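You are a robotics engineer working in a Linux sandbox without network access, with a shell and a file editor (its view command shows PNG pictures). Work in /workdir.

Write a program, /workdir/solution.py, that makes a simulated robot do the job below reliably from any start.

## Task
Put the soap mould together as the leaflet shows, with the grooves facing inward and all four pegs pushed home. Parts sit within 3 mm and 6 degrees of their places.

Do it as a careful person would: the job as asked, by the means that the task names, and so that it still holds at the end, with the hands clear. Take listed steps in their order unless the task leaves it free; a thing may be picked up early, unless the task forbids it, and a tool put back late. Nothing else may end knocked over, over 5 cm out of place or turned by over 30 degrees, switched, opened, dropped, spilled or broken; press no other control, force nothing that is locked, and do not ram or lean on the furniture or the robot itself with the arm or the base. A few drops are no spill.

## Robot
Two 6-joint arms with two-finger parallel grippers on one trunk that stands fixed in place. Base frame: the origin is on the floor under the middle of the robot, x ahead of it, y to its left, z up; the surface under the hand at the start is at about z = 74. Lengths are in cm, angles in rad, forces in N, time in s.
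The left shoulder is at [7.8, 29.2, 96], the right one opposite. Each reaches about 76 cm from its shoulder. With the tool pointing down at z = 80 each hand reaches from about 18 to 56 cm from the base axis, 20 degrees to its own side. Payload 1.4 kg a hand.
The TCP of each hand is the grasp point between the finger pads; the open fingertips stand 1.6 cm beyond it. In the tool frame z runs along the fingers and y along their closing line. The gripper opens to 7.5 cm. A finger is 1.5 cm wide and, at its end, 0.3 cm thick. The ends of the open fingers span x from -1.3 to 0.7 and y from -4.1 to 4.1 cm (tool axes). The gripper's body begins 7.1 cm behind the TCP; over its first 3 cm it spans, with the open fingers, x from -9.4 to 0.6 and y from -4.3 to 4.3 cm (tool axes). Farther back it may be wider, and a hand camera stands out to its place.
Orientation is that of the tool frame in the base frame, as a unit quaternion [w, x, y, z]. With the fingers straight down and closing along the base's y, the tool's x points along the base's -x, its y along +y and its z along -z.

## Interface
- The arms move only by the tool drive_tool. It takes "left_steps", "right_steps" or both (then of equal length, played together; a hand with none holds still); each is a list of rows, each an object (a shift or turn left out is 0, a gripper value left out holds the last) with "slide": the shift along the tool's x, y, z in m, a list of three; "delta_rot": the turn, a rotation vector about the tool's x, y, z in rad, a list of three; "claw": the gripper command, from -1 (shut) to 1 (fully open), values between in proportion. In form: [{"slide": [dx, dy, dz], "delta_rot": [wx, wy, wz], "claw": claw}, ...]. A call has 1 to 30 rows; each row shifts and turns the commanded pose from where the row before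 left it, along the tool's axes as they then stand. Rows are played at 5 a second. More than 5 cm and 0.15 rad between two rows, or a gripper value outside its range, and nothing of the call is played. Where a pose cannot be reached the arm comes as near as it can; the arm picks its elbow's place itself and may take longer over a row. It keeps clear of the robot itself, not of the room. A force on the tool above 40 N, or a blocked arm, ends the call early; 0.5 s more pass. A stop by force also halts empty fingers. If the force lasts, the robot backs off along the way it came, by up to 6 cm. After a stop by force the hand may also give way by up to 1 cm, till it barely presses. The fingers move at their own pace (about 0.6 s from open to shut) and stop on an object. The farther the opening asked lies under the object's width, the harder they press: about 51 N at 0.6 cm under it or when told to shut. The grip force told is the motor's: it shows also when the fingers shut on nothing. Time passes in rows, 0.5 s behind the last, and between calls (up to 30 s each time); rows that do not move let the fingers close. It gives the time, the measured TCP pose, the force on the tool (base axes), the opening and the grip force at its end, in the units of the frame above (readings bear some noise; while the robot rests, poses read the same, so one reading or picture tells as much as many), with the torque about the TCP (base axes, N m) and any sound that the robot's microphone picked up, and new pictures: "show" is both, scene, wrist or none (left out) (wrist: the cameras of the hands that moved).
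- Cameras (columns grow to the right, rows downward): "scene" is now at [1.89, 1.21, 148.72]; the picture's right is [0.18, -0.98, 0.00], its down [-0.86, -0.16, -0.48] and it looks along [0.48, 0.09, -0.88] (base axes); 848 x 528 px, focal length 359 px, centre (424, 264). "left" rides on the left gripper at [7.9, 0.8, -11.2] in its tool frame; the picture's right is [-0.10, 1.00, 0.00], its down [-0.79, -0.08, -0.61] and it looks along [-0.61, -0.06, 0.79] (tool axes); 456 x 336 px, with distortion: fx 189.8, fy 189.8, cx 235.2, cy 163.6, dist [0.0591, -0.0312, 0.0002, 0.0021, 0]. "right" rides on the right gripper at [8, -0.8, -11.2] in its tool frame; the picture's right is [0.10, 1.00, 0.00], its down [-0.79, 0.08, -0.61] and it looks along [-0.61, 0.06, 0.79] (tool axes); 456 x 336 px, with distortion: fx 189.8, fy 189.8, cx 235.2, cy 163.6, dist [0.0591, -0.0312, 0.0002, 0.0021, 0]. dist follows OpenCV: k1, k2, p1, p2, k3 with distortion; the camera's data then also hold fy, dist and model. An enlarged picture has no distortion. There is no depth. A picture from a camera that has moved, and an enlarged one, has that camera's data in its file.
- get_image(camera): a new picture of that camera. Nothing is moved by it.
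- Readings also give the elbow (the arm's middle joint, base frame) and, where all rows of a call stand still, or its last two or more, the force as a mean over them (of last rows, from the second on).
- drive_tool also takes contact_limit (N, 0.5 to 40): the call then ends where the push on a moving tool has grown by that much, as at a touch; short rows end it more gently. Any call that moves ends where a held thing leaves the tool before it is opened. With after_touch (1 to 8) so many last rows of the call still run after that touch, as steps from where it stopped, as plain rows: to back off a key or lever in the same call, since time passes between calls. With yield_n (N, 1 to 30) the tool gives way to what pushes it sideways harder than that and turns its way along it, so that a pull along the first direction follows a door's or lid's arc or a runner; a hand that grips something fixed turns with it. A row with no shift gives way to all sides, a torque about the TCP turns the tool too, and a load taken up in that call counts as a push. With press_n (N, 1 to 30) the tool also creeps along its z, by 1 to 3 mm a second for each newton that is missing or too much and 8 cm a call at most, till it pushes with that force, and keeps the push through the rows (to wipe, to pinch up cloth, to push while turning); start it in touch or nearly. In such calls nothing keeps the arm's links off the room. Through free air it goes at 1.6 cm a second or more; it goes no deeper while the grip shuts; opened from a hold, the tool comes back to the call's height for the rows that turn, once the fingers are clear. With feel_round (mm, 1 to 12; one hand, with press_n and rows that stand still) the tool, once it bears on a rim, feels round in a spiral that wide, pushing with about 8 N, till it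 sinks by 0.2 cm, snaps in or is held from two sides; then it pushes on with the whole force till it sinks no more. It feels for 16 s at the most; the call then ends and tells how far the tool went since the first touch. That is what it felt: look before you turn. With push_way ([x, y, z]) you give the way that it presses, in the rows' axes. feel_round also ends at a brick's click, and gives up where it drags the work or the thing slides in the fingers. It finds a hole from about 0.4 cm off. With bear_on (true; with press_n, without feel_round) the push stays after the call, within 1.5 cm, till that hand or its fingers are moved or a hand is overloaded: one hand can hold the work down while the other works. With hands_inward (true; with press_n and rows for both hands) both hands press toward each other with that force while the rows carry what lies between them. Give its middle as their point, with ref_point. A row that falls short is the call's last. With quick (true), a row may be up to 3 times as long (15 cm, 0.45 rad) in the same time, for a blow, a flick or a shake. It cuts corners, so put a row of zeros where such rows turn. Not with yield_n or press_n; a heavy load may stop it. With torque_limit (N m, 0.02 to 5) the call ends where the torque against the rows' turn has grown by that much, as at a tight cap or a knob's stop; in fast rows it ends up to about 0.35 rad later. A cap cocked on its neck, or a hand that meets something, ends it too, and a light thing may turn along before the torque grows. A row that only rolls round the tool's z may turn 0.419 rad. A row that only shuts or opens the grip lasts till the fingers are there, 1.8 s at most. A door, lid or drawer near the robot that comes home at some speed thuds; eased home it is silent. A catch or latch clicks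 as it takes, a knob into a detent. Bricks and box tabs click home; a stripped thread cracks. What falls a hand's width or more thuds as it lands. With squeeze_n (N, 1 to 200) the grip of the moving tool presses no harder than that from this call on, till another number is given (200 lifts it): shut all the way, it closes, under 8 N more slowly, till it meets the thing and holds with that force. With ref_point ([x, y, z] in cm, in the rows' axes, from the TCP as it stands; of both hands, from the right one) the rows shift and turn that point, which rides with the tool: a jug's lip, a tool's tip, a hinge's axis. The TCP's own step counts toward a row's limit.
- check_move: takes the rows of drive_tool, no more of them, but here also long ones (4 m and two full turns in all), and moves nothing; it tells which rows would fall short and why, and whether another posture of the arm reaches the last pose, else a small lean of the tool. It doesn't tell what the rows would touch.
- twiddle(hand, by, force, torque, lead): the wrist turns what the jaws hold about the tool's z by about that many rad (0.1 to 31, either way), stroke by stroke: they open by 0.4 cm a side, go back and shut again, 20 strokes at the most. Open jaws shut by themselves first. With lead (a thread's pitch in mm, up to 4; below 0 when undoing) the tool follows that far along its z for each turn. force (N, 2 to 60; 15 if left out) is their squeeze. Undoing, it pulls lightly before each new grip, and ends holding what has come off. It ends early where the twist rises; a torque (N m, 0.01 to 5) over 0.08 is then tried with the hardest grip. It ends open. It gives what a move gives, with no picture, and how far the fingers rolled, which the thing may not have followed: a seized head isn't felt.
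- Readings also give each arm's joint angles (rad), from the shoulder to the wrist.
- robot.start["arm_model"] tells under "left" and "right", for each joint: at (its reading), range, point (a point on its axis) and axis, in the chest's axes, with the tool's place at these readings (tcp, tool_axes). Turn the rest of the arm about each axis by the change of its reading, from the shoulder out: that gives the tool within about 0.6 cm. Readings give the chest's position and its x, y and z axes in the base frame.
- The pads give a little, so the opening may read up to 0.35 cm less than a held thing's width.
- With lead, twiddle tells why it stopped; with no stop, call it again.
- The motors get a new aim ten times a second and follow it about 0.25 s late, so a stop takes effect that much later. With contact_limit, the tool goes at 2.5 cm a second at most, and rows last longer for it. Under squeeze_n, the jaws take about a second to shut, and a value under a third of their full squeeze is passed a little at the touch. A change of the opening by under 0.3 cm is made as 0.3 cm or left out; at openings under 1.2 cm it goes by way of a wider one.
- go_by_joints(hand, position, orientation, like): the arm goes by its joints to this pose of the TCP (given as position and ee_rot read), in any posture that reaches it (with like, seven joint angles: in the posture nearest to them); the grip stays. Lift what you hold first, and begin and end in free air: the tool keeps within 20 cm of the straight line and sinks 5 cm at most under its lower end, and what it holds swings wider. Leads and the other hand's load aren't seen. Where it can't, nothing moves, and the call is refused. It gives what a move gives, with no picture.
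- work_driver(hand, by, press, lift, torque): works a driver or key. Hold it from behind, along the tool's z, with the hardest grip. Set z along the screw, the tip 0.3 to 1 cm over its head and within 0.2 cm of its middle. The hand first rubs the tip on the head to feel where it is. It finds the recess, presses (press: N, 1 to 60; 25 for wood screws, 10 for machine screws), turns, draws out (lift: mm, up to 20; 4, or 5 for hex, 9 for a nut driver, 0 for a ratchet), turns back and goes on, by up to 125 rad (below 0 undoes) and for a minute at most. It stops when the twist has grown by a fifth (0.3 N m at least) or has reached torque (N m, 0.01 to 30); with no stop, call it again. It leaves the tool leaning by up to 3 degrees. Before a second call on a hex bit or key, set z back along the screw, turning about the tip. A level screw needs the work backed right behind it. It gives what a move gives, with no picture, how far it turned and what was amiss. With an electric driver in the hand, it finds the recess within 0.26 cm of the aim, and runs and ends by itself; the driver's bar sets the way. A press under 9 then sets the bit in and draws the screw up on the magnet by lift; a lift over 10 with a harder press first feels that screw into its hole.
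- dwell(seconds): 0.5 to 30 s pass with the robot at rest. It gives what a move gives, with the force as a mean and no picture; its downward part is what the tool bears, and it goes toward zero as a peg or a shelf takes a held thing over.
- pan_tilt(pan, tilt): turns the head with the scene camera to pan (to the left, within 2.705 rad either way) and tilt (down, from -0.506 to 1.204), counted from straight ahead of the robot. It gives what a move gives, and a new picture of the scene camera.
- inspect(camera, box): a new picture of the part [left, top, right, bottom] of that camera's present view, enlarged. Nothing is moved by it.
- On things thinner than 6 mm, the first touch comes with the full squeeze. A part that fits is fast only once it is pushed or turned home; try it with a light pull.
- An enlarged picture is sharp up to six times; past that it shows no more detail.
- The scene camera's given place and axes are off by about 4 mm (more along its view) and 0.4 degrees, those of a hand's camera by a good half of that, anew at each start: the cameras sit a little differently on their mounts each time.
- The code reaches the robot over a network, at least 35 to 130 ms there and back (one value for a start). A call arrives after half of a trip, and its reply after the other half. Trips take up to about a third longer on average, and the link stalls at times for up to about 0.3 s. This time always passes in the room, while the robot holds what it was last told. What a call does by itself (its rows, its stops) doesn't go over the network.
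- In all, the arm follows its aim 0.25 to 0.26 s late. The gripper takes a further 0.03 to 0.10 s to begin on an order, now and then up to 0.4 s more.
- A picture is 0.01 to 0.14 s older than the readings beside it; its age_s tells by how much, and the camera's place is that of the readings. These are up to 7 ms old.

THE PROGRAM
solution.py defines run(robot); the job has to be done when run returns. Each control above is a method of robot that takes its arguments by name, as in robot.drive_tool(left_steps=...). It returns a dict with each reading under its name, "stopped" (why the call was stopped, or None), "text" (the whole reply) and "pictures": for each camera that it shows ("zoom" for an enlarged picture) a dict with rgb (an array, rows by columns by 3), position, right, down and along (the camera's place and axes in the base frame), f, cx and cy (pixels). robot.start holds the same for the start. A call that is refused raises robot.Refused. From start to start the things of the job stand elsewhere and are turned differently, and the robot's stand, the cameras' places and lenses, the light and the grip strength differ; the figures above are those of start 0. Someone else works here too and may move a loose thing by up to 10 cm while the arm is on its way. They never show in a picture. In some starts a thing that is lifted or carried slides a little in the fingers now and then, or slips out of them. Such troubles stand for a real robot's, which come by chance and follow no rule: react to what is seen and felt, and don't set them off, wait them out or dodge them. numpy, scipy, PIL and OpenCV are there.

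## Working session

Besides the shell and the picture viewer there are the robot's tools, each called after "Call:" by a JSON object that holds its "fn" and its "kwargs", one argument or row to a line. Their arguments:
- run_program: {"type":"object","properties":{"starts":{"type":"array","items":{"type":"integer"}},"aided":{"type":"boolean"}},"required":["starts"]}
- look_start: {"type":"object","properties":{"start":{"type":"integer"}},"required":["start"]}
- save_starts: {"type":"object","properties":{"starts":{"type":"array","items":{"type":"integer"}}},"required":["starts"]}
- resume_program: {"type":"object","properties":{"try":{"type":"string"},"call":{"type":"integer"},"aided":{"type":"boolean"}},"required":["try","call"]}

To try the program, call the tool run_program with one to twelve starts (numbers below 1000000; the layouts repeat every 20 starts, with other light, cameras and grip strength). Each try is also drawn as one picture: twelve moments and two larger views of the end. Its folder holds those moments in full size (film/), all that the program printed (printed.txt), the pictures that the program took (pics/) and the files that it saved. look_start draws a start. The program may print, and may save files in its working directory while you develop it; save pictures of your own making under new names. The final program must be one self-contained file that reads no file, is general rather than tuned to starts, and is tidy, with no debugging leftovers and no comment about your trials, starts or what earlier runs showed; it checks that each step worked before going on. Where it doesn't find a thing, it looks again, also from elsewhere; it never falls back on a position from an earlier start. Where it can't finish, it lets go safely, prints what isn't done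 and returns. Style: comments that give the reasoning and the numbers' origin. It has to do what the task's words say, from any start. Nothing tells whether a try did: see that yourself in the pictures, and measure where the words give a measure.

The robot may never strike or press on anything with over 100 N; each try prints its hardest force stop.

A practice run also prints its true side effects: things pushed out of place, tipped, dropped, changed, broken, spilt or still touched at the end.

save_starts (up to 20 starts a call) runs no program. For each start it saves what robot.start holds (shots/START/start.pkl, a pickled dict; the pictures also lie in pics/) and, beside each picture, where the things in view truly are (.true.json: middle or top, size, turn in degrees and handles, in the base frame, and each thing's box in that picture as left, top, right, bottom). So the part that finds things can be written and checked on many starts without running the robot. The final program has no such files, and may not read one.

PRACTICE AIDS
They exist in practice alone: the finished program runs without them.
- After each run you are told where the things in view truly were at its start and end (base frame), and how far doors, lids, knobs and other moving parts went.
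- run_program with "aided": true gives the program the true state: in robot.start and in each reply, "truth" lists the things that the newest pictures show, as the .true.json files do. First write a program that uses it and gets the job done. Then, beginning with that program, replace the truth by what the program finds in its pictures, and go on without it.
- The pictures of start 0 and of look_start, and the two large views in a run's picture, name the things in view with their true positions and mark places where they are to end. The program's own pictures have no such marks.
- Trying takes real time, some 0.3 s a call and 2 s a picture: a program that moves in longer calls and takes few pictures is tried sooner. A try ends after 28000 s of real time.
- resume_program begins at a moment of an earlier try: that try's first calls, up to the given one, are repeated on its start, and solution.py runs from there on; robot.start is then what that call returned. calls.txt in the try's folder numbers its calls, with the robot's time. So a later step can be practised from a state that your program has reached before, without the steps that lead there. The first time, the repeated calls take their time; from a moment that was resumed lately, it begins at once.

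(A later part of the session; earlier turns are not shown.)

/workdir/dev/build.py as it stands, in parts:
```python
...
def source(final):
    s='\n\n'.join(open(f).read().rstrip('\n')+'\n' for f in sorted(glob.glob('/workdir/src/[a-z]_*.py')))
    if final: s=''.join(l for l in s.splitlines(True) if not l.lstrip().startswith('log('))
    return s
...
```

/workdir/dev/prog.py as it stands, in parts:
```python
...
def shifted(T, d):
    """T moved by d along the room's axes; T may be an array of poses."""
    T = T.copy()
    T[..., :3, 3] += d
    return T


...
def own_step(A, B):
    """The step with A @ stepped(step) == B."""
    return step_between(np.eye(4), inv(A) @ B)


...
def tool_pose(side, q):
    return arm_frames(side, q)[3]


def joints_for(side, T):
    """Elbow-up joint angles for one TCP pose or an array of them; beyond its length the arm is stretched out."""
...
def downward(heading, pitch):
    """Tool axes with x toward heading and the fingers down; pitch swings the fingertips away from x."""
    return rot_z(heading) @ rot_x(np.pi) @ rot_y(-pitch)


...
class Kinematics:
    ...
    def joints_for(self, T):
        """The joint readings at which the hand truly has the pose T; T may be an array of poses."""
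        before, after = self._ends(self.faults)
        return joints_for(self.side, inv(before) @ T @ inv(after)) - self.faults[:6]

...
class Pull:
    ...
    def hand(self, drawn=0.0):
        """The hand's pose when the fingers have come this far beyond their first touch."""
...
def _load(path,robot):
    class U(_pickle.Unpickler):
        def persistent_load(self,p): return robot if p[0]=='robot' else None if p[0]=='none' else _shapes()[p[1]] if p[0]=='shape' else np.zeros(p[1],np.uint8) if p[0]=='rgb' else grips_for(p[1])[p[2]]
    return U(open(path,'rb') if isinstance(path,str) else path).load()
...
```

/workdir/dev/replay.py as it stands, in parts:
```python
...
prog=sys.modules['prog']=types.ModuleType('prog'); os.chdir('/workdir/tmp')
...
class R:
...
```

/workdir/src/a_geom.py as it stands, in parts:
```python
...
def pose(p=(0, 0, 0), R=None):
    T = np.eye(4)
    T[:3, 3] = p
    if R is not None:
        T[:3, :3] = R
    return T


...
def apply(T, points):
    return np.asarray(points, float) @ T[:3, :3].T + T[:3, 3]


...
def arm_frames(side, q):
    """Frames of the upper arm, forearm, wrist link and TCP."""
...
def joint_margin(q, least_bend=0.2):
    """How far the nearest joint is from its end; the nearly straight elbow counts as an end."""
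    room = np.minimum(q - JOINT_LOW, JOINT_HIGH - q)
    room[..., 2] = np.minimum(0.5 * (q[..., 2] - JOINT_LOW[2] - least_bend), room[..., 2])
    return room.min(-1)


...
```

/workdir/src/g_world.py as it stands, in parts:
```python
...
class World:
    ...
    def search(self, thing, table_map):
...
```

```bash
cd /workdir; ls runs/025_start75 | grep -v -E "look|pre|state"; grep -n -B7 -A3 "TROUBLE" runs/025_start75/log.txt | cut -c1-220 | head -90
```

```text
calls.txt
film
film.png
log.txt
pics
printed.txt
solution.py
438-1199 STATE 552 open ['short divider at (-2, 0)'] 3
439-1200 HOP short divider 3 left at 0, heading 0, pitch 30 -> short divider at (-2, 0) 4.76 1
440-1204    move l 17 open 2.9 gap 2.90 by [-6.47 -36.76 3.92] lag [ 0.02 -0.14  0.12 | 0.1 -0.1 -0.2] F [1, -1, 1] 
441-1207    look 121 l un 45 sup 0.59 0.58 low 0.51 hand [ 0.05 -0.08  0.08 |-0.0  0.1  0.2] short rack [ 0.01 -0.01  0.00 | 0.0 -0.0  0.1] 0.51
442-1208    move l 2 gap 2.90 by [-0.07 0.11 -5.04] lag [ 0.05 -0.16  0.28 |-0.2 -0.2 -0.3] F [1, 0, 1] 
443-1209    look 122 l un 5 sup 0.53 0.57 low 0.49 hand [ 0.01 -0.03 -0.05 | 0.0  0.1  0.1] short rack [-0.00 -0.00  0.00 | 0.0 -0.0 -0.0] 0.49
444-1211    move l 4 gap 2.90 by [0.92 -0.16 -3.25] lag [-0.41  0.13  1.73 |-0.3 -0.1 -0.0] F [0, -3, 0] left hand out of reach, approached as far as the arm can
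445:1211 TROUBLE the left arm stopped: left hand out of reach, approached as far as the arm can 
446-1211 STATE 559 open ['short divider at (-2, 0)'] 3
447-1221    move l 46 gap 2.90 by [-17.75 76.65 16.69] lag [ 0.06  0.10  0.22 | 0.6  0.0 -0.1] F [0, 1, 0] 
448-1233 examined end board 1 0.48 374 -0.03 [-0.03  0.06 -0.04 | 0.2 -0.1 -0.1]
--
460-1234 STATE 571 open ['short divider at (-2, 0)'] 3
461-1234 HOP short divider 3 left at -1, heading 0, pitch 30 -> short divider at (-2, 0) 4.83 1
462-1246    move l 43 open 2.9 gap 2.90 by [17.84 -76.60 -10.68] lag [-0.08  0.02 -0.11 | 0.3  0.2 -0.2] F [-2, 4, 0] 
463-1248    look 123 l un 268 sup 0.58 0.59 low 0.50 hand [-0.01  0.02  0.03 | 0.0 -0.1 -0.0] short rack [ 0.01 -0.03  0.00 | 0.0 -0.0 -0.0] 0.50
464-1249    move l 2 gap 2.90 by [0.01 -0.12 -4.80] lag [-0.09  0.03 -0.09 | 0.2  0.1 -0.1] F [-1, 2, 1] 
465-1250    look 124 l un 5 sup 0.54 0.57 low 0.48 hand [ 0.03 -0.01 -0.03 |-0.0  0.1  0.0] short rack [-0.01 -0.00  0.00 | 0.0 -0.0 -0.0] 0.48
466-1252    move l 4 gap 2.90 by [1.07 -0.37 -2.86] lag [-0.61  0.25  1.37 | 0.2  0.1  0.1] F [1, -1, 0] left hand out of reach, approached as far as the arm can
467:1252 TROUBLE the left arm stopped: left hand out of reach, approached as far as the arm can 
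468-1252 STATE 579 open ['short divider at (-2, 0)'] 3
469-1261    move l 46 gap 2.90 by [-18.20 76.69 16.95] lag [ 0.39  0.19 -0.00 | 0.3 -0.0 -0.4] F [1, 1, 1] 
470-1274 examined end board 1 0.48 382 -0.03 [-0.03  0.06 -0.03 | 0.2 -0.0 -0.0]
--
509-1381    move l 2 gap 0.40 by [-0.19 -0.05 0.35] lag [ 0.23 -0.00 -0.12 | 0.3 -0.2 -0.1] F [-1, 0, 0] 
510-1387    move l 5 gap 0.40 by [-0.23 0.00 -1.13] lag [ 0.13  0.16  0.57 | 0.5  0.2 -0.1] F [-8, 2, 28] 
511-1392    look 134 l un 1 sup 0.41 0.51 0.37 0.37 low 0.16 hand [-0.23 -0.09 -0.27 | 0.1 -0.5  0.0] grasp [-0.01 -0.02  0.02 |-0.0  0.2 -0.1] 0.41
512-1392 stage 1.88 try 1 short 2.60 [-0.47  0.02 -0.57 |-0.2 -0.1  0.1] [-7.90 1.50 28.20]
513-1399    move l 2 gap 0.40 by [-0.25 0.07 0.34] lag [ 0.42 -0.01  0.15 | 0.0 -0.5 -0.1] F [-3, 1, 6] 
514-1406    move l 6 gap 0.40 by [-0.42 0.01 -1.58] lag [ 0.41 -0.02  1.58 |-0.2 -0.8 -0.2] F [-2, 0, 8] stopped in row 6 (left hand): the force on the tool passed its limit at 43 N (the readings are from after the stop)
515-1412    move l 4 gap 0.40 by [-0.35 -0.07 2.73] lag [-0.24  0.15 -0.14 |-0.0  0.5 -0.2] F [1, 0, -1] 
516:1412 TROUBLE the left arm stopped: stopped in row 6 (left hand): the force on the tool passed its limit at 43 N (the readings are from after the stop); the commanded pose is now the measured one 
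517-1412 STATE 643 open ['short divider at (-2, 0)'] 3
518-1419    move l 20 gap 0.40 by [-24.82 34.31 12.34] lag [-0.10  0.02  0.32 | 0.2  0.6  0.2] F [0, 0, -1] 
519-1431 examined end board 1 0.47 380 0.03 [-0.01  0.05  0.03 | 0.2 -0.0 -0.1]
--
565-1517 STATE 699 open ['short divider at (2, 0)'] 2
566-1518 HOP short divider 2 left at -1, heading 0, pitch 30 -> short divider at (2, 0) 7.85 1
567-1522    move l 24 open 2.9 gap 2.90 by [-7.27 -45.79 2.95] lag [-0.40  0.21 -0.06 |-0.0  0.6 -0.2] F [-1, 2, 0] 
568-1523    look 143 l un 53 sup 0.59 0.68 low 0.53 hand [ 0.22  0.08  0.06 |-0.1  0.4  0.1] short rack [-0.00 -0.03  0.00 | 0.0 -0.0  0.1] 0.53
569-1524    move l 2 gap 2.90 by [0.69 -0.48 -3.61] lag [-0.34  0.20 -0.14 | 0.5  0.7 -0.0] F [-1, 0, 0] 
570-1525    look 144 l un 4 sup 0.56 0.66 low 0.53 hand [-0.06 -0.08 -0.00 | 0.1  0.1  0.0] short rack [-0.02  0.02 -0.00 |-0.0 -0.0  0.1] 0.53
571-1526    move l 4 gap 2.90 by [1.26 -0.42 -2.83] lag [-0.93  0.26  1.64 | 0.2  0.8 -0.2] F [0, 2, 0] left hand out of reach, approached as far as the arm can
572:1526 TROUBLE the left arm stopped: left hand out of reach, approached as far as the arm can 
573-1526 STATE 706 open ['short divider at (2, 0)'] 2
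574-1533    move l 50 gap 2.90 by [-16.83 80.36 16.52] lag [-0.05 -0.09 -0.25 |-0.0  0.0  0.3] F [0, -1, 0] 
575-1542 examined end board 1 0.48 383 0.09 [ 0.02  0.06  0.08 | 0.2  0.1  0.1]
--
620-1592 STATE 752 open ['short divider at (2, 0)'] 2
621-1592 HOP short divider 2 left at -1, heading 0, pitch 30 -> short divider at (2, 0) 9.19 1
622-1600    move l 46 open 2.9 gap 2.75 by [16.46 -80.02 -10.23] lag [ 0.12 -0.17 -0.18 | 0.1 -0.1 -0.2] F [0, 3, 1] 
623-1601    look 151 l un 248 sup 0.61 0.52 low 0.55 hand [ 0.59  0.38 -0.02 |-0.2  0.6  0.1] short rack [ 0.08 -0.08  0.00 | 0.0 -0.0 -0.5] 0.55
624-1602    move l 2 gap 2.75 by [0.19 -0.46 -4.43] lag [ 0.02 -0.10 -0.13 |-0.1  0.0  0.4] F [1, -4, -1] 
625-1603    look 152 l un 5 sup 0.54 0.63 low 0.53 hand [-0.27 -0.29 -0.00 | 0.3 -0.1 -0.0] short rack [-0.09  0.08 -0.00 |-0.0 -0.0  0.4] 0.53
626-1604    move l 4 gap 2.75 by [0.78 0.18 -2.96] lag [-0.37 -0.12  1.56 |-0.4 -0.2 -0.2] F [-2, 2, 0] left hand out of reach, approached as far as the arm can
627:1604 TROUBLE the left arm stopped: left hand out of reach, approached as far as the arm can 
628-1604 STATE 760 open ['short divider at (2, 0)'] 2
629-1611    move l 50 gap 2.75 by [-17.21 80.64 16.59] lag [-0.01 -0.09  0.40 | 0.4  0.2  0.1] F [0, 0, 0] 
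630-1619 examined end board 1 0.48 382 0.03 [-0.01  0.06  0.02 | 0.2  0.1 -0.0]
```

View /workdir/runs/025_start75/film.png

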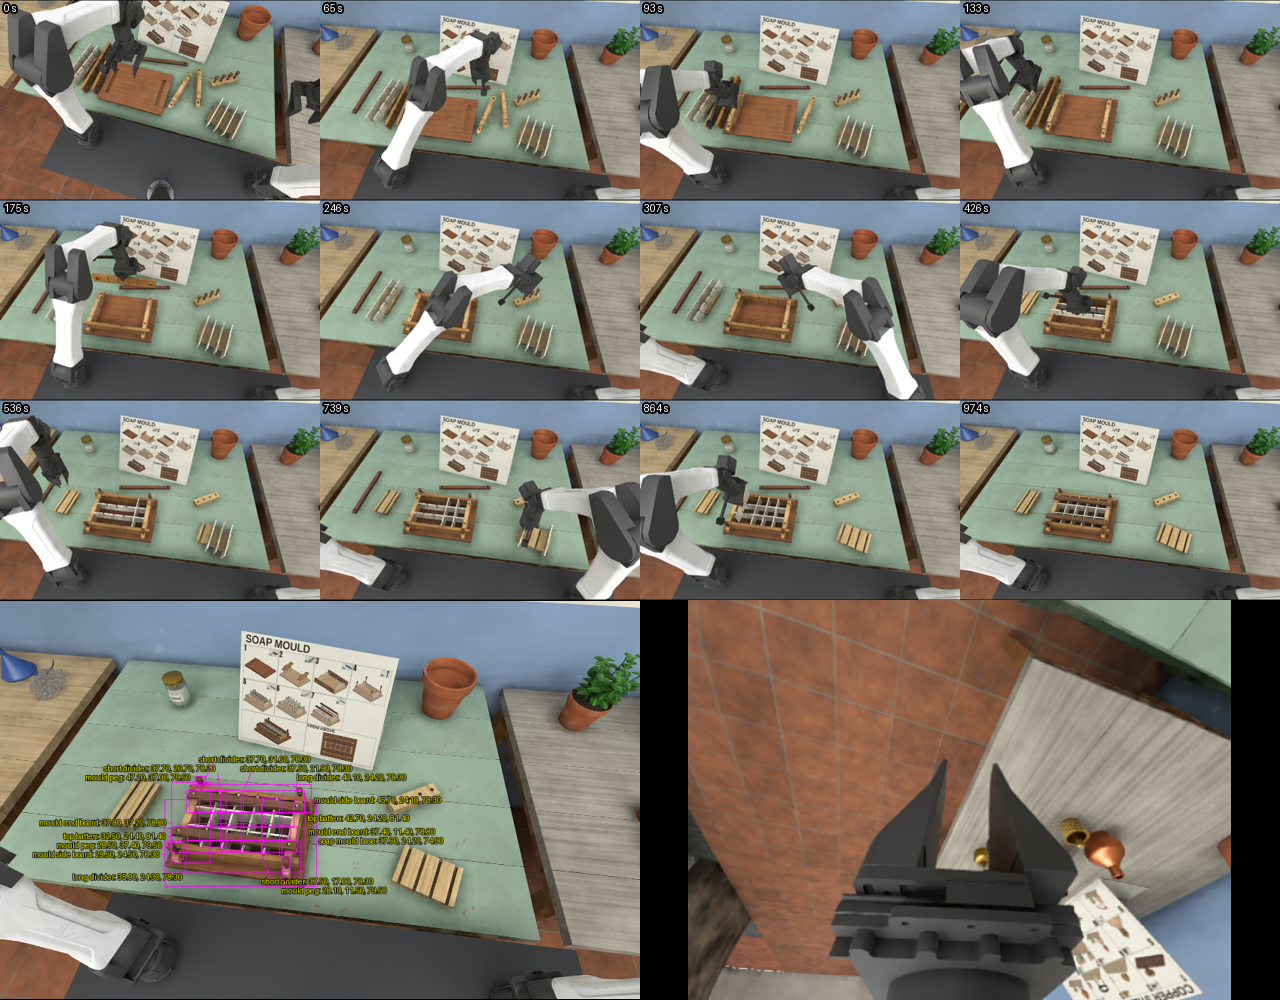

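```bash
cd /workdir && sed -n 556,561p runs/025_start75/calls.txt | cut -c1-250; cd dev && cat > /tmp/q.py <<'E'
from fall0 import *
for n in (559,579,706,760):
    job=prog._load(f'/workdir/runs/025_start75/state_{n}.pkl',R()); a=job.world.arms[0]
    np.set_printoptions(precision=2,suppress=True)
    P=prog.apply(a.hand.pose,prog.PALM.vertices); Pr=prog.apply(a.reading,prog.PALM.vertices)
    print(n,a.reading[:3,3],a.hand.pose[:3,3],a.joints,prog.joint_margin(a.joints),'palm min x true',P[P[:,0].argmin()],'reading',Pr[Pr[:,0].argmin()], [f[:3,3] for f in prog.arm_frames('left',a.joints)])
E
PYTHONPATH=. python /tmp/q.py; sed -n 95,169p ../src/a_geom.py
```

```text
556 500.3 s drive_tool
557 500.4 s inspect
558 500.5 s inspect
559 501.9 s drive_tool
560 508.5 s drive_tool
561 512.4 s drive_tool


def yaw_of(T):
    return np.arctan2(T[1, 0], T[0, 0])


def tilt_of(T):
    return np.arccos(np.clip(T[2, 2], -1, 1))


def wrap(a):
    return (a + np.pi) % (2 * np.pi) - np.pi


def unit(v):
    v = np.asarray(v, float)
    return v / np.maximum(np.linalg.norm(v, axis=-1, keepdims=True), 1e-12)


# ---------------------------------------------------------------------------
# Arm kinematics. The link lengths are those of the robot's arm_model. Joints
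# here are (heading, shoulder, elbow, wrist pitch, wrist side, roll), counted
# the same way for both arms.
# ---------------------------------------------------------------------------

ARM_ROOT = {"left": np.array([6.0, 30.0, 96.0]), "right": np.array([6.0, -30.0, 96.0])}
SHOULDER_OUT, UPPER_ARM, WRIST_LINK = 2.0, 26.4, 7.4
FOREARM, FOREARM_BEND = np.hypot(24.5, 6.0), np.arctan2(6.0, 24.5)
WRIST_TO_TCP = np.array([4.4, 0.0, 16.63])
JOINT_LOW = np.array([-2.583, -1.535, FOREARM_BEND, -1.535, -1.535, -2.059])
JOINT_HIGH = np.array([2.583, 2.059, 3.054, 1.535, 1.535, 2.059])


def arm_frames(side, q):
    """Frames of the upper arm, forearm, wrist link and TCP."""
    heading = rot_z(q[0])
    upper = pose(ARM_ROOT[side] + heading[:, 0] * SHOULDER_OUT, heading @ rot_y(q[1]))
    fore = upper @ pose([0, 0, UPPER_ARM], rot_y(q[2] - FOREARM_BEND))
    wrist = fore @ pose([0, 0, FOREARM], rot_y(q[3] + FOREARM_BEND))
    tool = wrist @ pose([0, 0, WRIST_LINK], rot_x(q[4]) @ rot_z(q[5])) @ pose(WRIST_TO_TCP)
    return upper, fore, wrist, tool


def tool_pose(side, q):
    return arm_frames(side, q)[3]


def joints_for(side, T):
    """Elbow-up joint angles for one TCP pose or an array of them; beyond its length the arm is stretched out."""
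    R = T[..., :3, :3]
    x, y, z = np.moveaxis(T[..., :3, 3] - R @ WRIST_TO_TCP - ARM_ROOT[side], -1, 0)
    heading = np.arctan2(y, x)
    c, s = np.cos(heading)[..., None], np.sin(heading)[..., None]
    ahead, across = c * R[..., 0, :] + s * R[..., 1, :], c * R[..., 1, :] - s * R[..., 0, :]
    aside = -np.arcsin(np.clip(across[..., 2], -1, 1))
    pitch = np.arctan2(ahead[..., 2], R[..., 2, 2]) % (2 * np.pi)
    roll = np.arctan2(across[..., 0], across[..., 1])
    out = np.hypot(x, y) - SHOULDER_OUT - WRIST_LINK * np.sin(pitch)
    up = z - WRIST_LINK * np.cos(pitch)
    bend = np.arccos(np.clip((out**2 + up**2 - UPPER_ARM**2 - FOREARM**2) / (2 * UPPER_ARM * FOREARM), -1, 1))
    shoulder = np.arctan2(out, up) - np.arctan2(FOREARM * np.sin(bend), UPPER_ARM + FOREARM * np.cos(bend))
    elbow = bend + FOREARM_BEND
    return np.stack([heading, shoulder, elbow, pitch - shoulder - elbow, aside, roll], -1)


def joint_margin(q, least_bend=0.2):
    """How far the nearest joint is from its end; the nearly straight elbow counts as an end."""
    room = np.minimum(q - JOINT_LOW, JOINT_HIGH - q)
    room[..., 2] = np.minimum(0.5 * (q[..., 2] - JOINT_LOW[2] - least_bend), room[..., 2])
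    return room.min(-1)


def downward(heading, pitch):
    """Tool axes with x toward heading and the fingers down; pitch swings the fingertips away from x."""
    return rot_z(heading) @ rot_x(np.pi) @ rot_y(-pitch)Traceback (most recent call last):
  File "/tmp/q.py", line 1, in <module>
    from fall0 import *
  File "/workdir/dev/fall0.py", line 4, in <module>
    from replay import *
  File "/workdir/dev/replay.py", line 5, in <module>
    exec(compile(build.source(False)+'\n'+open('/workdir/dev/viz.py').read().split('def campose')[0]+open('/workdir/dev/hooks.py').read(),'prog','exec'),prog.__dict__)
    ~~~~^^^^^^^^^^^^^^^^^^^^^^^^^^^^^^^^^^^^^^^^^^^^^^^^^^^^^^^^^^^^^^^^^^^^^^^^^^^^^^^^^^^^^^^^^^^^^^^^^^^^^^^^^^^^^^^^^^^^^^^^^^^^^^^^^^^^^^^^^^^^^^^^^^^^^^^^^^^^^^^
  File "prog", line 7, in <module>
ModuleNotFoundError: No module named 'cv2'
```

```bash
cd /workdir/dev && cp /tmp/q.py q.py && python q.py; mkdir -p /workdir/tmp; cp /workdir/solution.py /workdir/tmp/sol_dev.py; cat > /workdir/solution.py <<'E'
import numpy as np
from scipy.spatial.transform import Rotation
def run(robot):
    s=robot.start
    print(s['text'][:900])
    w,x,y,z=s['left_ee_rot']; R=Rotation.from_quat([x,y,z,w]).as_matrix()
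    for d in ([0,0,-0.5],[0,0,-1.5],[0.4,0,-1.7],[1,0,-1.7],[2,0,-1.7],[3,0,-1.7],[0,2,-1.7],[0,4,-1.7],[0,-2,-1.7]):
        r=robot.check_move(left_steps=[{'slide':(R.T@np.array(d)/100).tolist()}])
        print(d,r['text'][:400].replace('\n',' | '))
E
```

```text
559 [ 29.55 -20.83  81.66] [ 31.26 -19.07  80.69] [-1.19  0.97  1.08  0.64 -0.37 -0.81] 0.32127569990073535 palm min x true [ 16.21 -16.21  87.16] reading [ 14.39 -17.46  87.62] [array([ 6.74, 28.14, 96.  ]), array([ 14.81,   7.84, 110.82]), array([ 23.84, -14.89, 104.66]), array([ 29.55, -20.83,  81.66])]
579 [ 30.   -20.87  81.4 ] [ 31.68 -19.09  80.44] [-1.19  1.    1.05  0.65 -0.37 -0.8 ] 0.305578835945962 palm min x true [ 16.64 -16.29  86.96] reading [ 14.84 -17.56  87.39] [array([ 6.75, 28.15, 96.  ]), array([ 15.08,   7.61, 110.35]), array([ 24.29, -15.11, 104.45]), array([ 30.  , -20.87,  81.4 ])]
706 [ 28.63 -24.54  81.83] [ 30.4  -22.65  80.75] [-1.23  1.19  0.65  0.88 -0.39 -0.84] 0.10492903686783969 palm min x true [ 15.38 -19.79  87.3 ] reading [ 13.51 -21.15  87.88] [array([ 6.66, 28.11, 96.  ]), array([ 14.81,   4.97, 105.75]), array([ 23.17, -18.81, 104.95]), array([ 28.63, -24.54,  81.83])]
760 [ 29.01 -24.82  81.76] [ 30.73 -22.96  80.61] [-1.23  1.19  0.65  0.85 -0.39 -0.84] 0.10675242586234154 palm min x true [ 15.67 -19.97  87.01] reading [ 13.84 -21.34  87.64] [array([ 6.67, 28.12, 96.  ]), array([ 14.91,   4.98, 105.69]), array([ 23.37, -18.76, 104.74]), array([ 29.01, -24.82,  81.76])]
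```

Call:
{"fn": "resume_program", "kwargs": {
  "try": "025_start75",
  "call": 559
}}

```text
start 75: the program ran to its end; ended at 503 s after 9 calls; force stops 0; side effects: none; picture: runs/026_start75/film.png
truly, at the start (base frame, cm): soap mould base middle [37.6, 24.2, 74.9], turned -91.0 degrees; mould end board middle [40.3, 2.0, 77.6], turned -106.0 degrees; mould side board middle [44.0, 43.3, 76.5], turned 0.0 degrees; long divider middle [42.1, 53.3, 77.1], turned -7.0 degrees; top batten middle [57.0, 16.2, 74.6], turned -83.0 degrees; mould end board middle [44.9, -6.1, 77.6], turned 98.0 degrees; mould side board middle [43.1, 47.6, 76.5], turned -3.0 degrees; long divider middle [42.6, 57.5, 77.1], turned -7.0 degrees; top batten middle [48.4, 69.8, 74.6], turned 178.0 degrees; short divider middle [33.2, -15.6, 77.1], turned -109.0 degrees; mould peg middle [49.6, -13.3, 78.2], turned -60.0 degrees; short divider middle [32.0, -19.1, 77.1], turned -109.0 degrees; mould peg middle [51.4, -16.6, 78.2], turned -60.0 degrees; short divider middle [30.8, -22.6, 77.1], turned -109.0 degrees; mould peg middle [53.3, -19.8, 78.2], turned -60.0 degrees; short divider middle [29.6, -26.1, 77.1], turned -109.0 degrees
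truly, at the end (base frame, cm): soap mould base middle [37.6, 24.3, 74.9], turned -91.0 degrees; mould end board middle [37.3, 11.4, 78.8], turned -91.0 degrees; mould side board middle [45.7, 24.2, 78.3], turned -91.0 degrees; long divider middle [40.1, 24.3, 78.3], turned -91.0 degrees; top batten middle [57.0, 16.2, 74.6], turned -83.0 degrees; mould end board middle [37.8, 37.2, 78.8], turned 89.0 degrees; mould side board middle [29.5, 24.5, 78.3], turned 89.0 degrees; long divider middle [35.0, 24.4, 78.3], turned -91.0 degrees; top batten middle [48.4, 69.8, 74.6], turned 178.0 degrees; short divider middle [37.5, 17.0, 78.3], turned -91.0 degrees; mould peg middle [47.0, 37.1, 79.5], turned -76.0 degrees; short divider middle [32.0, -19.1, 77.1], turned -109.0 degrees; mould peg middle [28.5, 37.4, 79.5], turned 59.0 degrees; short divider middle [30.8, -22.6, 77.1], turned -109.0 degrees; mould peg middle [28.0, 11.5, 79.5], turned 29.0 degrees; short divider middle [29.6, -26.1, 77.1], turned -109.0 degrees
.781, -0.014]
right_ft_force: [0.7, -0.7, -0.5]
right_moment: [0.01, 0.01, 0.0]
right_finger_gap: 3.55
right_grasp_force: 0.1
right_joint angles: [-1.349, 0.103, 0.0, 1.695, 1.299, 1.571, -0.002]
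right_elbow: [7.01, -34.61, 122.28]
left joints allow a turn about the tool's z of: [2.618, -1.222]
chest position: [-0.02, 0.01, 96.01]
chest axes: [[1.0, 0.0, 0.0], [0.0, 1.0, 0.0], [0.0, 0.0, 1.0]]

[0, 0, -0.5] left hand would fall short: row 1 (row 1: the arm would meet the robot's body; short by 0.5 cm and 0.0 rad; no clear posture reaches the last pose from here; it does with the tool turned by [-0.209, 0.052, -0.14] rad about the base axes)
[0, 0, -1.5] left hand would fall short: row 1 (row 1: the arm would meet the robot's body; short by 1.5 cm and 0.0 rad; no clear posture reaches the last pose from here; it does with the tool turned by [-0.209, 0.052, -0.14] rad about the base axes)
[0.4, 0, -1.7] left hand would fall short: row 1 (row 1: the arm would meet the robot's body; short by 1.7 cm and 0.0 rad; no clear posture reaches the last pose from here; it does with the tool turned by [-0.209, 0.052, -0.14] rad about the base axes)
[1, 0, -1.7] left hand would fall short: row 1 (row 1: the arm would meet the robot's body; short by 1.9 cm and 0.0 rad; no clear posture reaches the last pose from here; it does with the tool turned by [-0.209, 0.052, -0.14] rad about the base axes)
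[2, 0, -1.7] left hand would fall short: row 1 (row 1: the arm would meet the robot's body; short by 2.5 cm and 0.0 rad; another posture of the arm reaches the last pose)
[3, 0, -1.7] left hand would fall short: row 1 (row 1: the arm would meet the robot's body; short by 3.3 cm and 0.0 rad; another posture of the arm reaches the last pose)
[0, 2, -1.7] left hand would fall short: row 1 (row 1: the arm would meet the robot's body; short by 2.6 cm and 0.0 rad; no clear posture reaches the last pose from here; it does with the tool turned by [-0.209, 0.052, -0.14] rad about the base axes)
[0, 4, -1.7] left hand would fall short: row 1 (row 1: the arm would meet the robot's body; short by 4.3 cm and 0.0 rad; no clear posture reaches the last pose from here; it does with the tool turned by [-0.209, 0.052, -0.14] rad about the base axes)
[0, -2, -1.7] left hand would fall short: row 1 (row 1: the arm would meet the robot's body; short by 2.6 cm and 0.0 rad; no clear posture reaches the last pose from here; it does with the tool turned by [-0.209, 0.052, -0.14] rad about the base axes)
```

```bash
cd /workdir && python - <<'E'
import sys; sys.path.insert(0,'dev'); import build
s=build.source(True)+'''
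import re
def run(robot):
    arm=Arm(robot,'left')
    for y in (-28,-22,-16,-10,-4,2,8,14,20,26,32,38,44,50):
      for pitch,turn in ((0,0),(15,0),(30,0),(45,0),(30,-30),(30,30),(10,60),(10,-60)):
        R=downward(np.pi+turn*DEG,pitch*DEG)
        cam=R@[8.5,0,-11.7]
        A=pose([22-cam[0],y-cam[1],79],R); B=shifted(A,[-16,0,0])
        if joint_margin(joints_for('left',A),0.05)<0: continue
        top=shifted(A,UP*10)
        poses=[tool_pose('left',arm.joints+(joints_for('left',top)-arm.joints)*s) for s in (0.25,0.5,0.75,1)]+[A,B]
        rows=[];T=arm.aim
        for P in poses:
            st=own_step(T,P); rows.append({'slide':(st[:3]/100).tolist(),'delta_rot':st[3:].tolist()}); T=P
        t=robot.check_move(left_steps=rows)['text']
        m=re.search(r'row 6: ([^;]*); short by ([\\d.]+)',t)
        if not m or 'row 5' in t: print(y,pitch,turn,t[:150]); continue
        C=shifted(B,[float(m[2]),0,0]); V=apply(C,PALM.vertices)
        print(y,pitch,turn,m[1][-12:],'palm',V[V[:,0].argmin()].round(1),'cam',apply(C,[7.9,0.8,-11.2]).round(1),'margin %.2f'%joint_margin(joints_for('left',C),0))
'''
open('solution.py','w').write(s)
E
```

```text
(no output)
```

Call:
{"fn": "resume_program", "kwargs": {
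  "try": "025_start75",
  "call": 2
}}

```text
start 75: the program crashed; ended at 7 s after 0 calls; force stops 0; side effects: none; picture: runs/027_start75/film.png
truly, at the start (base frame, cm): soap mould base middle [37.6, 24.2, 74.9], turned -91.0 degrees; mould end board middle [40.3, 2.0, 77.6], turned -106.0 degrees; mould side board middle [44.0, 43.3, 76.5], turned 0.0 degrees; long divider middle [42.1, 53.3, 77.1], turned -7.0 degrees; top batten middle [57.0, 16.2, 74.6], turned -83.0 degrees; mould end board middle [44.9, -6.1, 77.6], turned 98.0 degrees; mould side board middle [43.1, 47.6, 76.5], turned -3.0 degrees; long divider middle [42.6, 57.5, 77.1], turned -7.0 degrees; top batten middle [48.4, 69.8, 74.6], turned 178.0 degrees; short divider middle [33.2, -15.6, 77.1], turned -109.0 degrees; mould peg middle [49.6, -13.3, 78.2], turned -60.0 degrees; short divider middle [32.0, -19.1, 77.1], turned -109.0 degrees; mould peg middle [51.4, -16.6, 78.2], turned -60.0 degrees; short divider middle [30.8, -22.6, 77.1], turned -109.0 degrees; mould peg middle [53.3, -19.8, 78.2], turned -60.0 degrees; short divider middle [29.6, -26.1, 77.1], turned -109.0 degrees
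truly, at the end (base frame, cm): soap mould base middle [37.6, 24.2, 74.9], turned -91.0 degrees; mould end board middle [40.3, 2.0, 77.6], turned -106.0 degrees; mould side board middle [44.0, 43.3, 76.5], turned 0.0 degrees; long divider middle [42.1, 53.3, 77.1], turned -7.0 degrees; top batten middle [57.0, 16.2, 74.6], turned -83.0 degrees; mould end board middle [44.9, -6.1, 77.6], turned 98.0 degrees; mould side board middle [43.1, 47.6, 76.5], turned -3.0 degrees; long divider middle [42.6, 57.5, 77.1], turned -7.0 degrees; top batten middle [48.4, 69.8, 74.6], turned 178.0 degrees; short divider middle [33.2, -15.6, 77.1], turned -109.0 degrees; mould peg middle [49.6, -13.3, 78.2], turned -60.0 degrees; short divider middle [32.0, -19.1, 77.1], turned -109.0 degrees; mould peg middle [51.4, -16.6, 78.2], turned -60.0 degrees; short divider middle [30.8, -22.6, 77.1], turned -109.0 degrees; mould peg middle [53.3, -19.8, 78.2], turned -60.0 degrees; short divider middle [29.6, -26.1, 77.1], turned -109.0 degrees
Traceback (most recent call last):
  File "solution.py", line 2453, in run
    arm=Arm(robot,'left')
  File "solution.py", line 886, in __init__
    self.picture = robot.start["pictures"][side]
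                   ~~~~~~~~~~~~~~~~~~~~~~~^^^^^^
KeyError: 'left'
```

```bash
cd /workdir && cat runs/027_start75/printed.txt | cut -c1-150
```

```text
Traceback (most recent call last):
  File "solution.py", line 2453, in run
    arm=Arm(robot,'left')
  File "solution.py", line 886, in __init__
    self.picture = robot.start["pictures"][side]
                   ~~~~~~~~~~~~~~~~~~~~~~~^^^^^^
KeyError: 'left'
```

```bash
cd /workdir && sed -i "s/^    arm=Arm(robot,'left')/    import types; w,x,yy,z=robot.start['left_ee_rot']; T0=pose(robot.start['left_position'],Rotation.from_quat([x,yy,z,w]).as_matrix()); arm=types.SimpleNamespace(aim=T0,joints=joints_for('left',T0))/" solution.py
```

```text
(no output)
```

Call:
{"fn": "resume_program", "kwargs": {
  "try": "025_start75",
  "call": 2
}}

```text
start 75: the program ran to its end; ended at 16 s after 92 calls; force stops 0; side effects: none; picture: runs/028_start75/film.png
truly, at the start (base frame, cm): soap mould base middle [37.6, 24.2, 74.9], turned -91.0 degrees; mould end board middle [40.3, 2.0, 77.6], turned -106.0 degrees; mould side board middle [44.0, 43.3, 76.5], turned 0.0 degrees; long divider middle [42.1, 53.3, 77.1], turned -7.0 degrees; top batten middle [57.0, 16.2, 74.6], turned -83.0 degrees; mould end board middle [44.9, -6.1, 77.6], turned 98.0 degrees; mould side board middle [43.1, 47.6, 76.5], turned -3.0 degrees; long divider middle [42.6, 57.5, 77.1], turned -7.0 degrees; top batten middle [48.4, 69.8, 74.6], turned 178.0 degrees; short divider middle [33.2, -15.6, 77.1], turned -109.0 degrees; mould peg middle [49.6, -13.3, 78.2], turned -60.0 degrees; short divider middle [32.0, -19.1, 77.1], turned -109.0 degrees; mould peg middle [51.4, -16.6, 78.2], turned -60.0 degrees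; short divider middle [30.8, -22.6, 77.1], turned -109.0 degrees; mould peg middle [53.3, -19.8, 78.2], turned -60.0 degrees; short divider middle [29.6, -26.1, 77.1], turned -109.0 degrees
truly, at the end (base frame, cm): soap mould base middle [37.6, 24.2, 74.9], turned -91.0 degrees; mould end board middle [40.3, 2.0, 77.6], turned -106.0 degrees; mould side board middle [44.0, 43.3, 76.5], turned 0.0 degrees; long divider middle [42.1, 53.3, 77.1], turned -7.0 degrees; top batten middle [57.0, 16.2, 74.6], turned -83.0 degrees; mould end board middle [44.9, -6.1, 77.6], turned 98.0 degrees; mould side board middle [43.1, 47.6, 76.5], turned -3.0 degrees; long divider middle [42.6, 57.5, 77.1], turned -7.0 degrees; top batten middle [48.4, 69.8, 74.6], turned 178.0 degrees; short divider middle [33.2, -15.6, 77.1], turned -109.0 degrees; mould peg middle [49.6, -13.3, 78.2], turned -60.0 degrees; short divider middle [32.0, -19.1, 77.1], turned -109.0 degrees; mould peg middle [51.4, -16.6, 78.2], turned -60.0 degrees; short divider middle [30.8, -22.6, 77.1], turned -109.0 degrees; mould peg middle [53.3, -19.8, 78.2], turned -60.0 degrees; short divider middle [29.6, -26.1, 77.1], turned -109.0 degrees
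body palm [16.  23.9 81.3] cam [18.9 26.8 81.3] margin 0.12
26 30 -30 robot's body palm [15.3 25.2 85.5] cam [19.1 26.3 84.7] margin 0.33
26 30 30 robot's body palm [16.1 26.8 85.5] cam [19.1 27.1 84.7] margin 0.31
26 10 60 robot's body palm [14.8 25.6 90.3] cam [17.  27.  88.7] margin 0.35
26 10 -60 robot's body palm [15.  26.4 90.3] cam [18.6 25.8 88.7] margin 0.50
32 0 0 robot's body palm [10.4 29.9 92.2] cam [12.4 32.8 90.2] margin 0.39
32 15 0 robot's body palm [10.6 29.9 89.2] cam [13.  32.8 87.8] margin 0.28
32 30 0 robot's body palm [16.4 29.9 85.5] cam [19.2 32.8 84.7] margin 0.33
32 45 0 robot's body palm [16.  29.9 81.3] cam [18.9 32.8 81.3] margin 0.10
32 30 -30 robot's body palm [15.3 31.2 85.5] cam [19.1 32.3 84.7] margin 0.28
32 30 30 robot's body palm [16.1 32.8 85.5] cam [19.1 33.1 84.7] margin 0.33
32 10 60 robot's body palm [14.8 31.6 90.3] cam [17.  33.  88.7] margin 0.45
32 10 -60 robot's body palm [14.8 32.4 90.3] cam [18.4 31.8 88.7] margin 0.37
38 0 0 robot's body palm [ 7.3 35.9 92.2] cam [ 9.3 38.8 90.2] margin 0.34
38 15 0 robot's body palm [ 9.  35.9 89.2] cam [11.4 38.8 87.8] margin 0.30
38 30 0 robot's body palm [16.3 35.9 85.5] cam [19.1 38.8 84.7] margin 0.38
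38 45 0 robot's body palm [16.  35.9 81.3] cam [18.9 38.8 81.3] margin 0.18
38 30 -30 robot's body palm [15.2 37.2 85.5] cam [19.  38.3 84.7] margin 0.31
38 30 30 robot's body palm [16.1 38.8 85.5] cam [19.1 39.1 84.7] margin 0.43
38 10 60 robot's body palm [ 7.4 37.6 90.3] cam [ 9.6 39.  88.7] margin 0.43
38 10 -60 robot's body palm [14.8 38.4 90.3] cam [18.4 37.8 88.7] margin 0.32
44 0 0 robot's body palm [ 7.3 41.9 92.2] cam [ 9.3 44.8 90.2] margin 0.48
44 15 0 robot's body palm [ 5.9 41.9 89.2] cam [ 8.3 44.8 87.8] margin 0.36
44 30 0 robot's body palm [ 5.9 41.9 85.5] cam [ 8.7 44.8 84.7] margin 0.25
44 45 0 robot's body palm [ 6.3 41.9 81.3] cam [ 9.2 44.8 81.3] margin 0.13
44 30 -30 robot's body palm [13.4 43.2 85.5] cam [17.2 44.3 84.7] margin 0.36
44 30 30 robot's body palm [15.3 44.8 85.5] cam [18.3 45.1 84.7] margin 0.55
44 10 60 every row is in reach
44 10 -60 robot's body palm [14.8 44.4 90.3] cam [18.4 43.8 88.7] margin 0.34
50 0 0 every row is in reach
50 15 0 every row is in reach
50 30 0 every row is in reach
50 45 0 every row is in reach
50 30 -30 robot's body palm [ 8.4 49.2 85.5] cam [12.2 50.3 84.7] margin 0.42
50 30 30 every row is in reach
50 10 60 every row is in reach
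50 10 -60 robot's body palm [15.  50.4 90.3] cam [18.6 49.8 88.7] margin 0.45
```

```bash
cd /workdir && cat runs/028_start75/printed.txt | cut -c1-130
```

```text
-16 15 0 robot's body palm [  6.1 -18.1  89.2] cam [  8.5 -15.2  87.8] margin 0.48
-16 30 0 robot's body palm [ 16.2 -18.1  85.5] cam [ 19.  -15.2  84.7] margin 0.41
-16 45 0 robot's body palm [ 16.  -18.1  81.3] cam [ 18.9 -15.2  81.3] margin 0.51
-16 30 -30 robot's body palm [ 15.3 -16.8  85.5] cam [ 19.1 -15.7  84.7] margin 0.30
-16 30 30 robot's body palm [ 16.2 -15.2  85.5] cam [ 19.2 -14.9  84.7] margin 0.41
-10 0 0 robot's body palm [  7.2 -12.1  92.2] cam [ 9.2 -9.2 90.2] margin 0.64
-10 15 0 robot's body palm [  6.1 -12.1  89.2] cam [ 8.5 -9.2 87.8] margin 0.68
-10 30 0 robot's body palm [ 16.2 -12.1  85.5] cam [19.  -9.2 84.7] margin 0.63
-10 45 0 robot's body palm [ 16.  -12.1  81.3] cam [18.9 -9.2 81.3] margin 0.71
-10 30 -30 robot's body palm [ 15.3 -10.8  85.5] cam [19.1 -9.7 84.7] margin 0.56
-10 30 30 robot's body palm [16.  -9.2 85.5] cam [19.  -8.9 84.7] margin 0.48
-10 10 60 he shoulder) palm [ 16.3 -10.4  90.3] cam [18.5 -9.  88.7] margin -0.00
-4 0 0 robot's body palm [ 7.3 -6.1 92.2] cam [ 9.3 -3.2 90.2] margin 0.80
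-4 15 0 robot's body palm [ 5.9 -6.1 89.2] cam [ 8.3 -3.2 87.8] margin 0.84
-4 30 0 robot's body palm [16.2 -6.1 85.5] cam [19.  -3.2 84.7] margin 0.79
-4 45 0 robot's body palm [16.  -6.1 81.3] cam [18.9 -3.2 81.3] margin 0.86
-4 30 -30 robot's body palm [15.3 -4.8 85.5] cam [19.1 -3.7 84.7] margin 0.73
-4 30 30 robot's body palm [16.3 -3.2 85.5] cam [19.3 -2.9 84.7] margin 0.58
-4 10 60 robot's body palm [14.7 -4.4 90.3] cam [16.9 -3.  88.7] margin 0.06
-4 10 -60 robot's body palm [15.1 -3.6 90.3] cam [18.7 -4.2 88.7] margin 0.51
2 0 0 robot's body palm [ 7.3 -0.1 92.2] cam [ 9.3  2.8 90.2] margin 0.93
2 15 0 robot's body palm [ 6.  -0.1 89.2] cam [ 8.4  2.8 87.8] margin 0.86
2 30 0 robot's body palm [16.2 -0.1 85.5] cam [19.   2.8 84.7] margin 0.92
2 45 0 robot's body palm [15.9 -0.1 81.3] cam [18.8  2.8 81.3] margin 0.82
2 30 -30 robot's body palm [15.2  1.2 85.5] cam [19.   2.3 84.7] margin 0.88
2 30 30 robot's body palm [16.3  2.8 85.5] cam [19.3  3.1 84.7] margin 0.71
2 10 60 robot's body palm [15.   1.6 90.3] cam [17.2  3.  88.7] margin 0.22
2 10 -60 robot's body palm [15.   2.4 90.3] cam [18.6  1.8 88.7] margin 0.70
8 0 0 robot's body palm [ 7.2  5.9 92.2] cam [ 9.2  8.8 90.2] margin 0.72
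8 15 0 robot's body palm [ 6.   5.9 89.2] cam [ 8.4  8.8 87.8] margin 0.63
8 30 0 robot's body palm [16.4  5.9 85.5] cam [19.2  8.8 84.7] margin 0.75
8 45 0 robot's body palm [16.1  5.9 81.3] cam [19.   8.8 81.3] margin 0.58
8 30 -30 robot's body palm [15.2  7.2 85.5] cam [19.   8.3 84.7] margin 0.82
8 30 30 robot's body palm [16.1  8.8 85.5] cam [19.1  9.1 84.7] margin 0.66
8 10 60 robot's body palm [15.   7.6 90.3] cam [17.2  9.  88.7] margin 0.42
8 10 -60 robot's body palm [15.   8.4 90.3] cam [18.6  7.8 88.7] margin 0.85
14 0 0 robot's body palm [ 7.3 11.9 92.2] cam [ 9.3 14.8 90.2] margin 0.53
14 15 0 robot's body palm [ 6.  11.9 89.2] cam [ 8.4 14.8 87.8] margin 0.42
14 30 0 robot's body palm [16.4 11.9 85.5] cam [19.2 14.8 84.7] margin 0.56
14 45 0 robot's body palm [16.1 11.9 81.3] cam [19.  14.8 81.3] margin 0.38
14 30 -30 robot's body palm [15.3 13.2 85.5] cam [19.1 14.3 84.7] margin 0.61
14 30 30 robot's body palm [16.1 14.8 85.5] cam [19.1 15.1 84.7] margin 0.49
14 10 60 robot's body palm [15.  13.6 90.3] cam [17.2 15.  88.7] margin 0.38
14 10 -60 robot's body palm [15.  14.4 90.3] cam [18.6 13.8 88.7] margin 0.88
20 0 0 robot's body palm [ 7.3 17.9 92.2] cam [ 9.3 20.8 90.2] margin 0.38
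20 15 0 robot's body palm [ 9.2 17.9 89.2] cam [11.6 20.8 87.8] margin 0.34
20 30 0 robot's body palm [16.3 17.9 85.5] cam [19.1 20.8 84.7] margin 0.42
20 45 0 robot's body palm [16.  17.9 81.3] cam [18.9 20.8 81.3] margin 0.22
20 30 -30 robot's body palm [15.3 19.2 85.5] cam [19.1 20.3 84.7] margin 0.45
20 30 30 robot's body palm [16.1 20.8 85.5] cam [19.1 21.1 84.7] margin 0.37
20 10 60 robot's body palm [14.8 19.6 90.3] cam [17.  21.  88.7] margin 0.32
20 10 -60 robot's body palm [15.  20.4 90.3] cam [18.6 19.8 88.7] margin 0.67
26 0 0 robot's body palm [10.5 23.9 92.2] cam [12.5 26.8 90.2] margin 0.41
26 15 0 robot's body palm [10.4 23.9 89.2] cam [12.8 26.8 87.8] margin 0.29
26 30 0 robot's body palm [16.3 23.9 85.5] cam [19.1 26.8 84.7] margin 0.34
26 45 0 robot's body palm [16.  23.9 81.3] cam [18.9 26.8 81.3] margin 0.12
26 30 -30 robot's body palm [15.3 25.2 85.5] cam [19.1 26.3 84.7] margin 0.33
26 30 30 robot's body palm [16.1 26.8 85.5] cam [19.1 27.1 84.7] margin 0.31
26 10 60 robot's body palm [14.8 25.6 90.3] cam [17.  27.  88.7] margin 0.35
26 10 -60 robot's body palm [15.  26.4 90.3] cam [18.6 25.8 88.7] margin 0.50
32 0 0 robot's body palm [10.4 29.9 92.2] cam [12.4 32.8 90.2] margin 0.39
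32 15 0 robot's body palm [10.6 29.9 89.2] cam [13.  32.8 87.8] margin 0.28
32 30 0 robot's body palm [16.4 29.9 85.5] cam [19.2 32.8 84.7] margin 0.33
32 45 0 robot's body palm [16.  29.9 81.3] cam [18.9 32.8 81.3] margin 0.10
32 30 -30 robot's body palm [15.3 31.2 85.5] cam [19.1 32.3 84.7] margin 0.28
32 30 30 robot's body palm [16.1 32.8 85.5] cam [19.1 33.1 84.7] margin 0.33
32 10 60 robot's body palm [14.8 31.6 90.3] cam [17.  33.  88.7] margin 0.45
32 10 -60 robot's body palm [14.8 32.4 90.3] cam [18.4 31.8 88.7] margin 0.37
38 0 0 robot's body palm [ 7.3 35.9 92.2] cam [ 9.3 38.8 90.2] margin 0.34
38 15 0 robot's body palm [ 9.  35.9 89.2] cam [11.4 38.8 87.8] margin 0.30
38 30 0 robot's body palm [16.3 35.9 85.5] cam [19.1 38.8 84.7] margin 0.38
38 45 0 robot's body palm [16.  35.9 81.3] cam [18.9 38.8 81.3] margin 0.18
38 30 -30 robot's body palm [15.2 37.2 85.5] cam [19.  38.3 84.7] margin 0.31
38 30 30 robot's body palm [16.1 38.8 85.5] cam [19.1 39.1 84.7] margin 0.43
38 10 60 robot's body palm [ 7.4 37.6 90.3] cam [ 9.6 39.  88.7] margin 0.43
38 10 -60 robot's body palm [14.8 38.4 90.3] cam [18.4 37.8 88.7] margin 0.32
44 0 0 robot's body palm [ 7.3 41.9 92.2] cam [ 9.3 44.8 90.2] margin 0.48
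44 15 0 robot's body palm [ 5.9 41.9 89.2] cam [ 8.3 44.8 87.8] margin 0.36
44 30 0 robot's body palm [ 5.9 41.9 85.5] cam [ 8.7 44.8 84.7] margin 0.25
44 45 0 robot's body palm [ 6.3 41.9 81.3] cam [ 9.2 44.8 81.3] margin 0.13
44 30 -30 robot's body palm [13.4 43.2 85.5] cam [17.2 44.3 84.7] margin 0.36
44 30 30 robot's body palm [15.3 44.8 85.5] cam [18.3 45.1 84.7] margin 0.55
44 10 60 every row is in reach
44 10 -60 robot's body palm [14.8 44.4 90.3] cam [18.4 43.8 88.7] margin 0.34
50 0 0 every row is in reach
50 15 0 every row is in reach
50 30 0 every row is in reach
50 45 0 every row is in reach
50 30 -30 robot's body palm [ 8.4 49.2 85.5] cam [12.2 50.3 84.7] margin 0.42
50 30 30 every row is in reach
50 10 60 every row is in reach
50 10 -60 robot's body palm [15.  50.4 90.3] cam [18.6 49.8 88.7] margin 0.45
```

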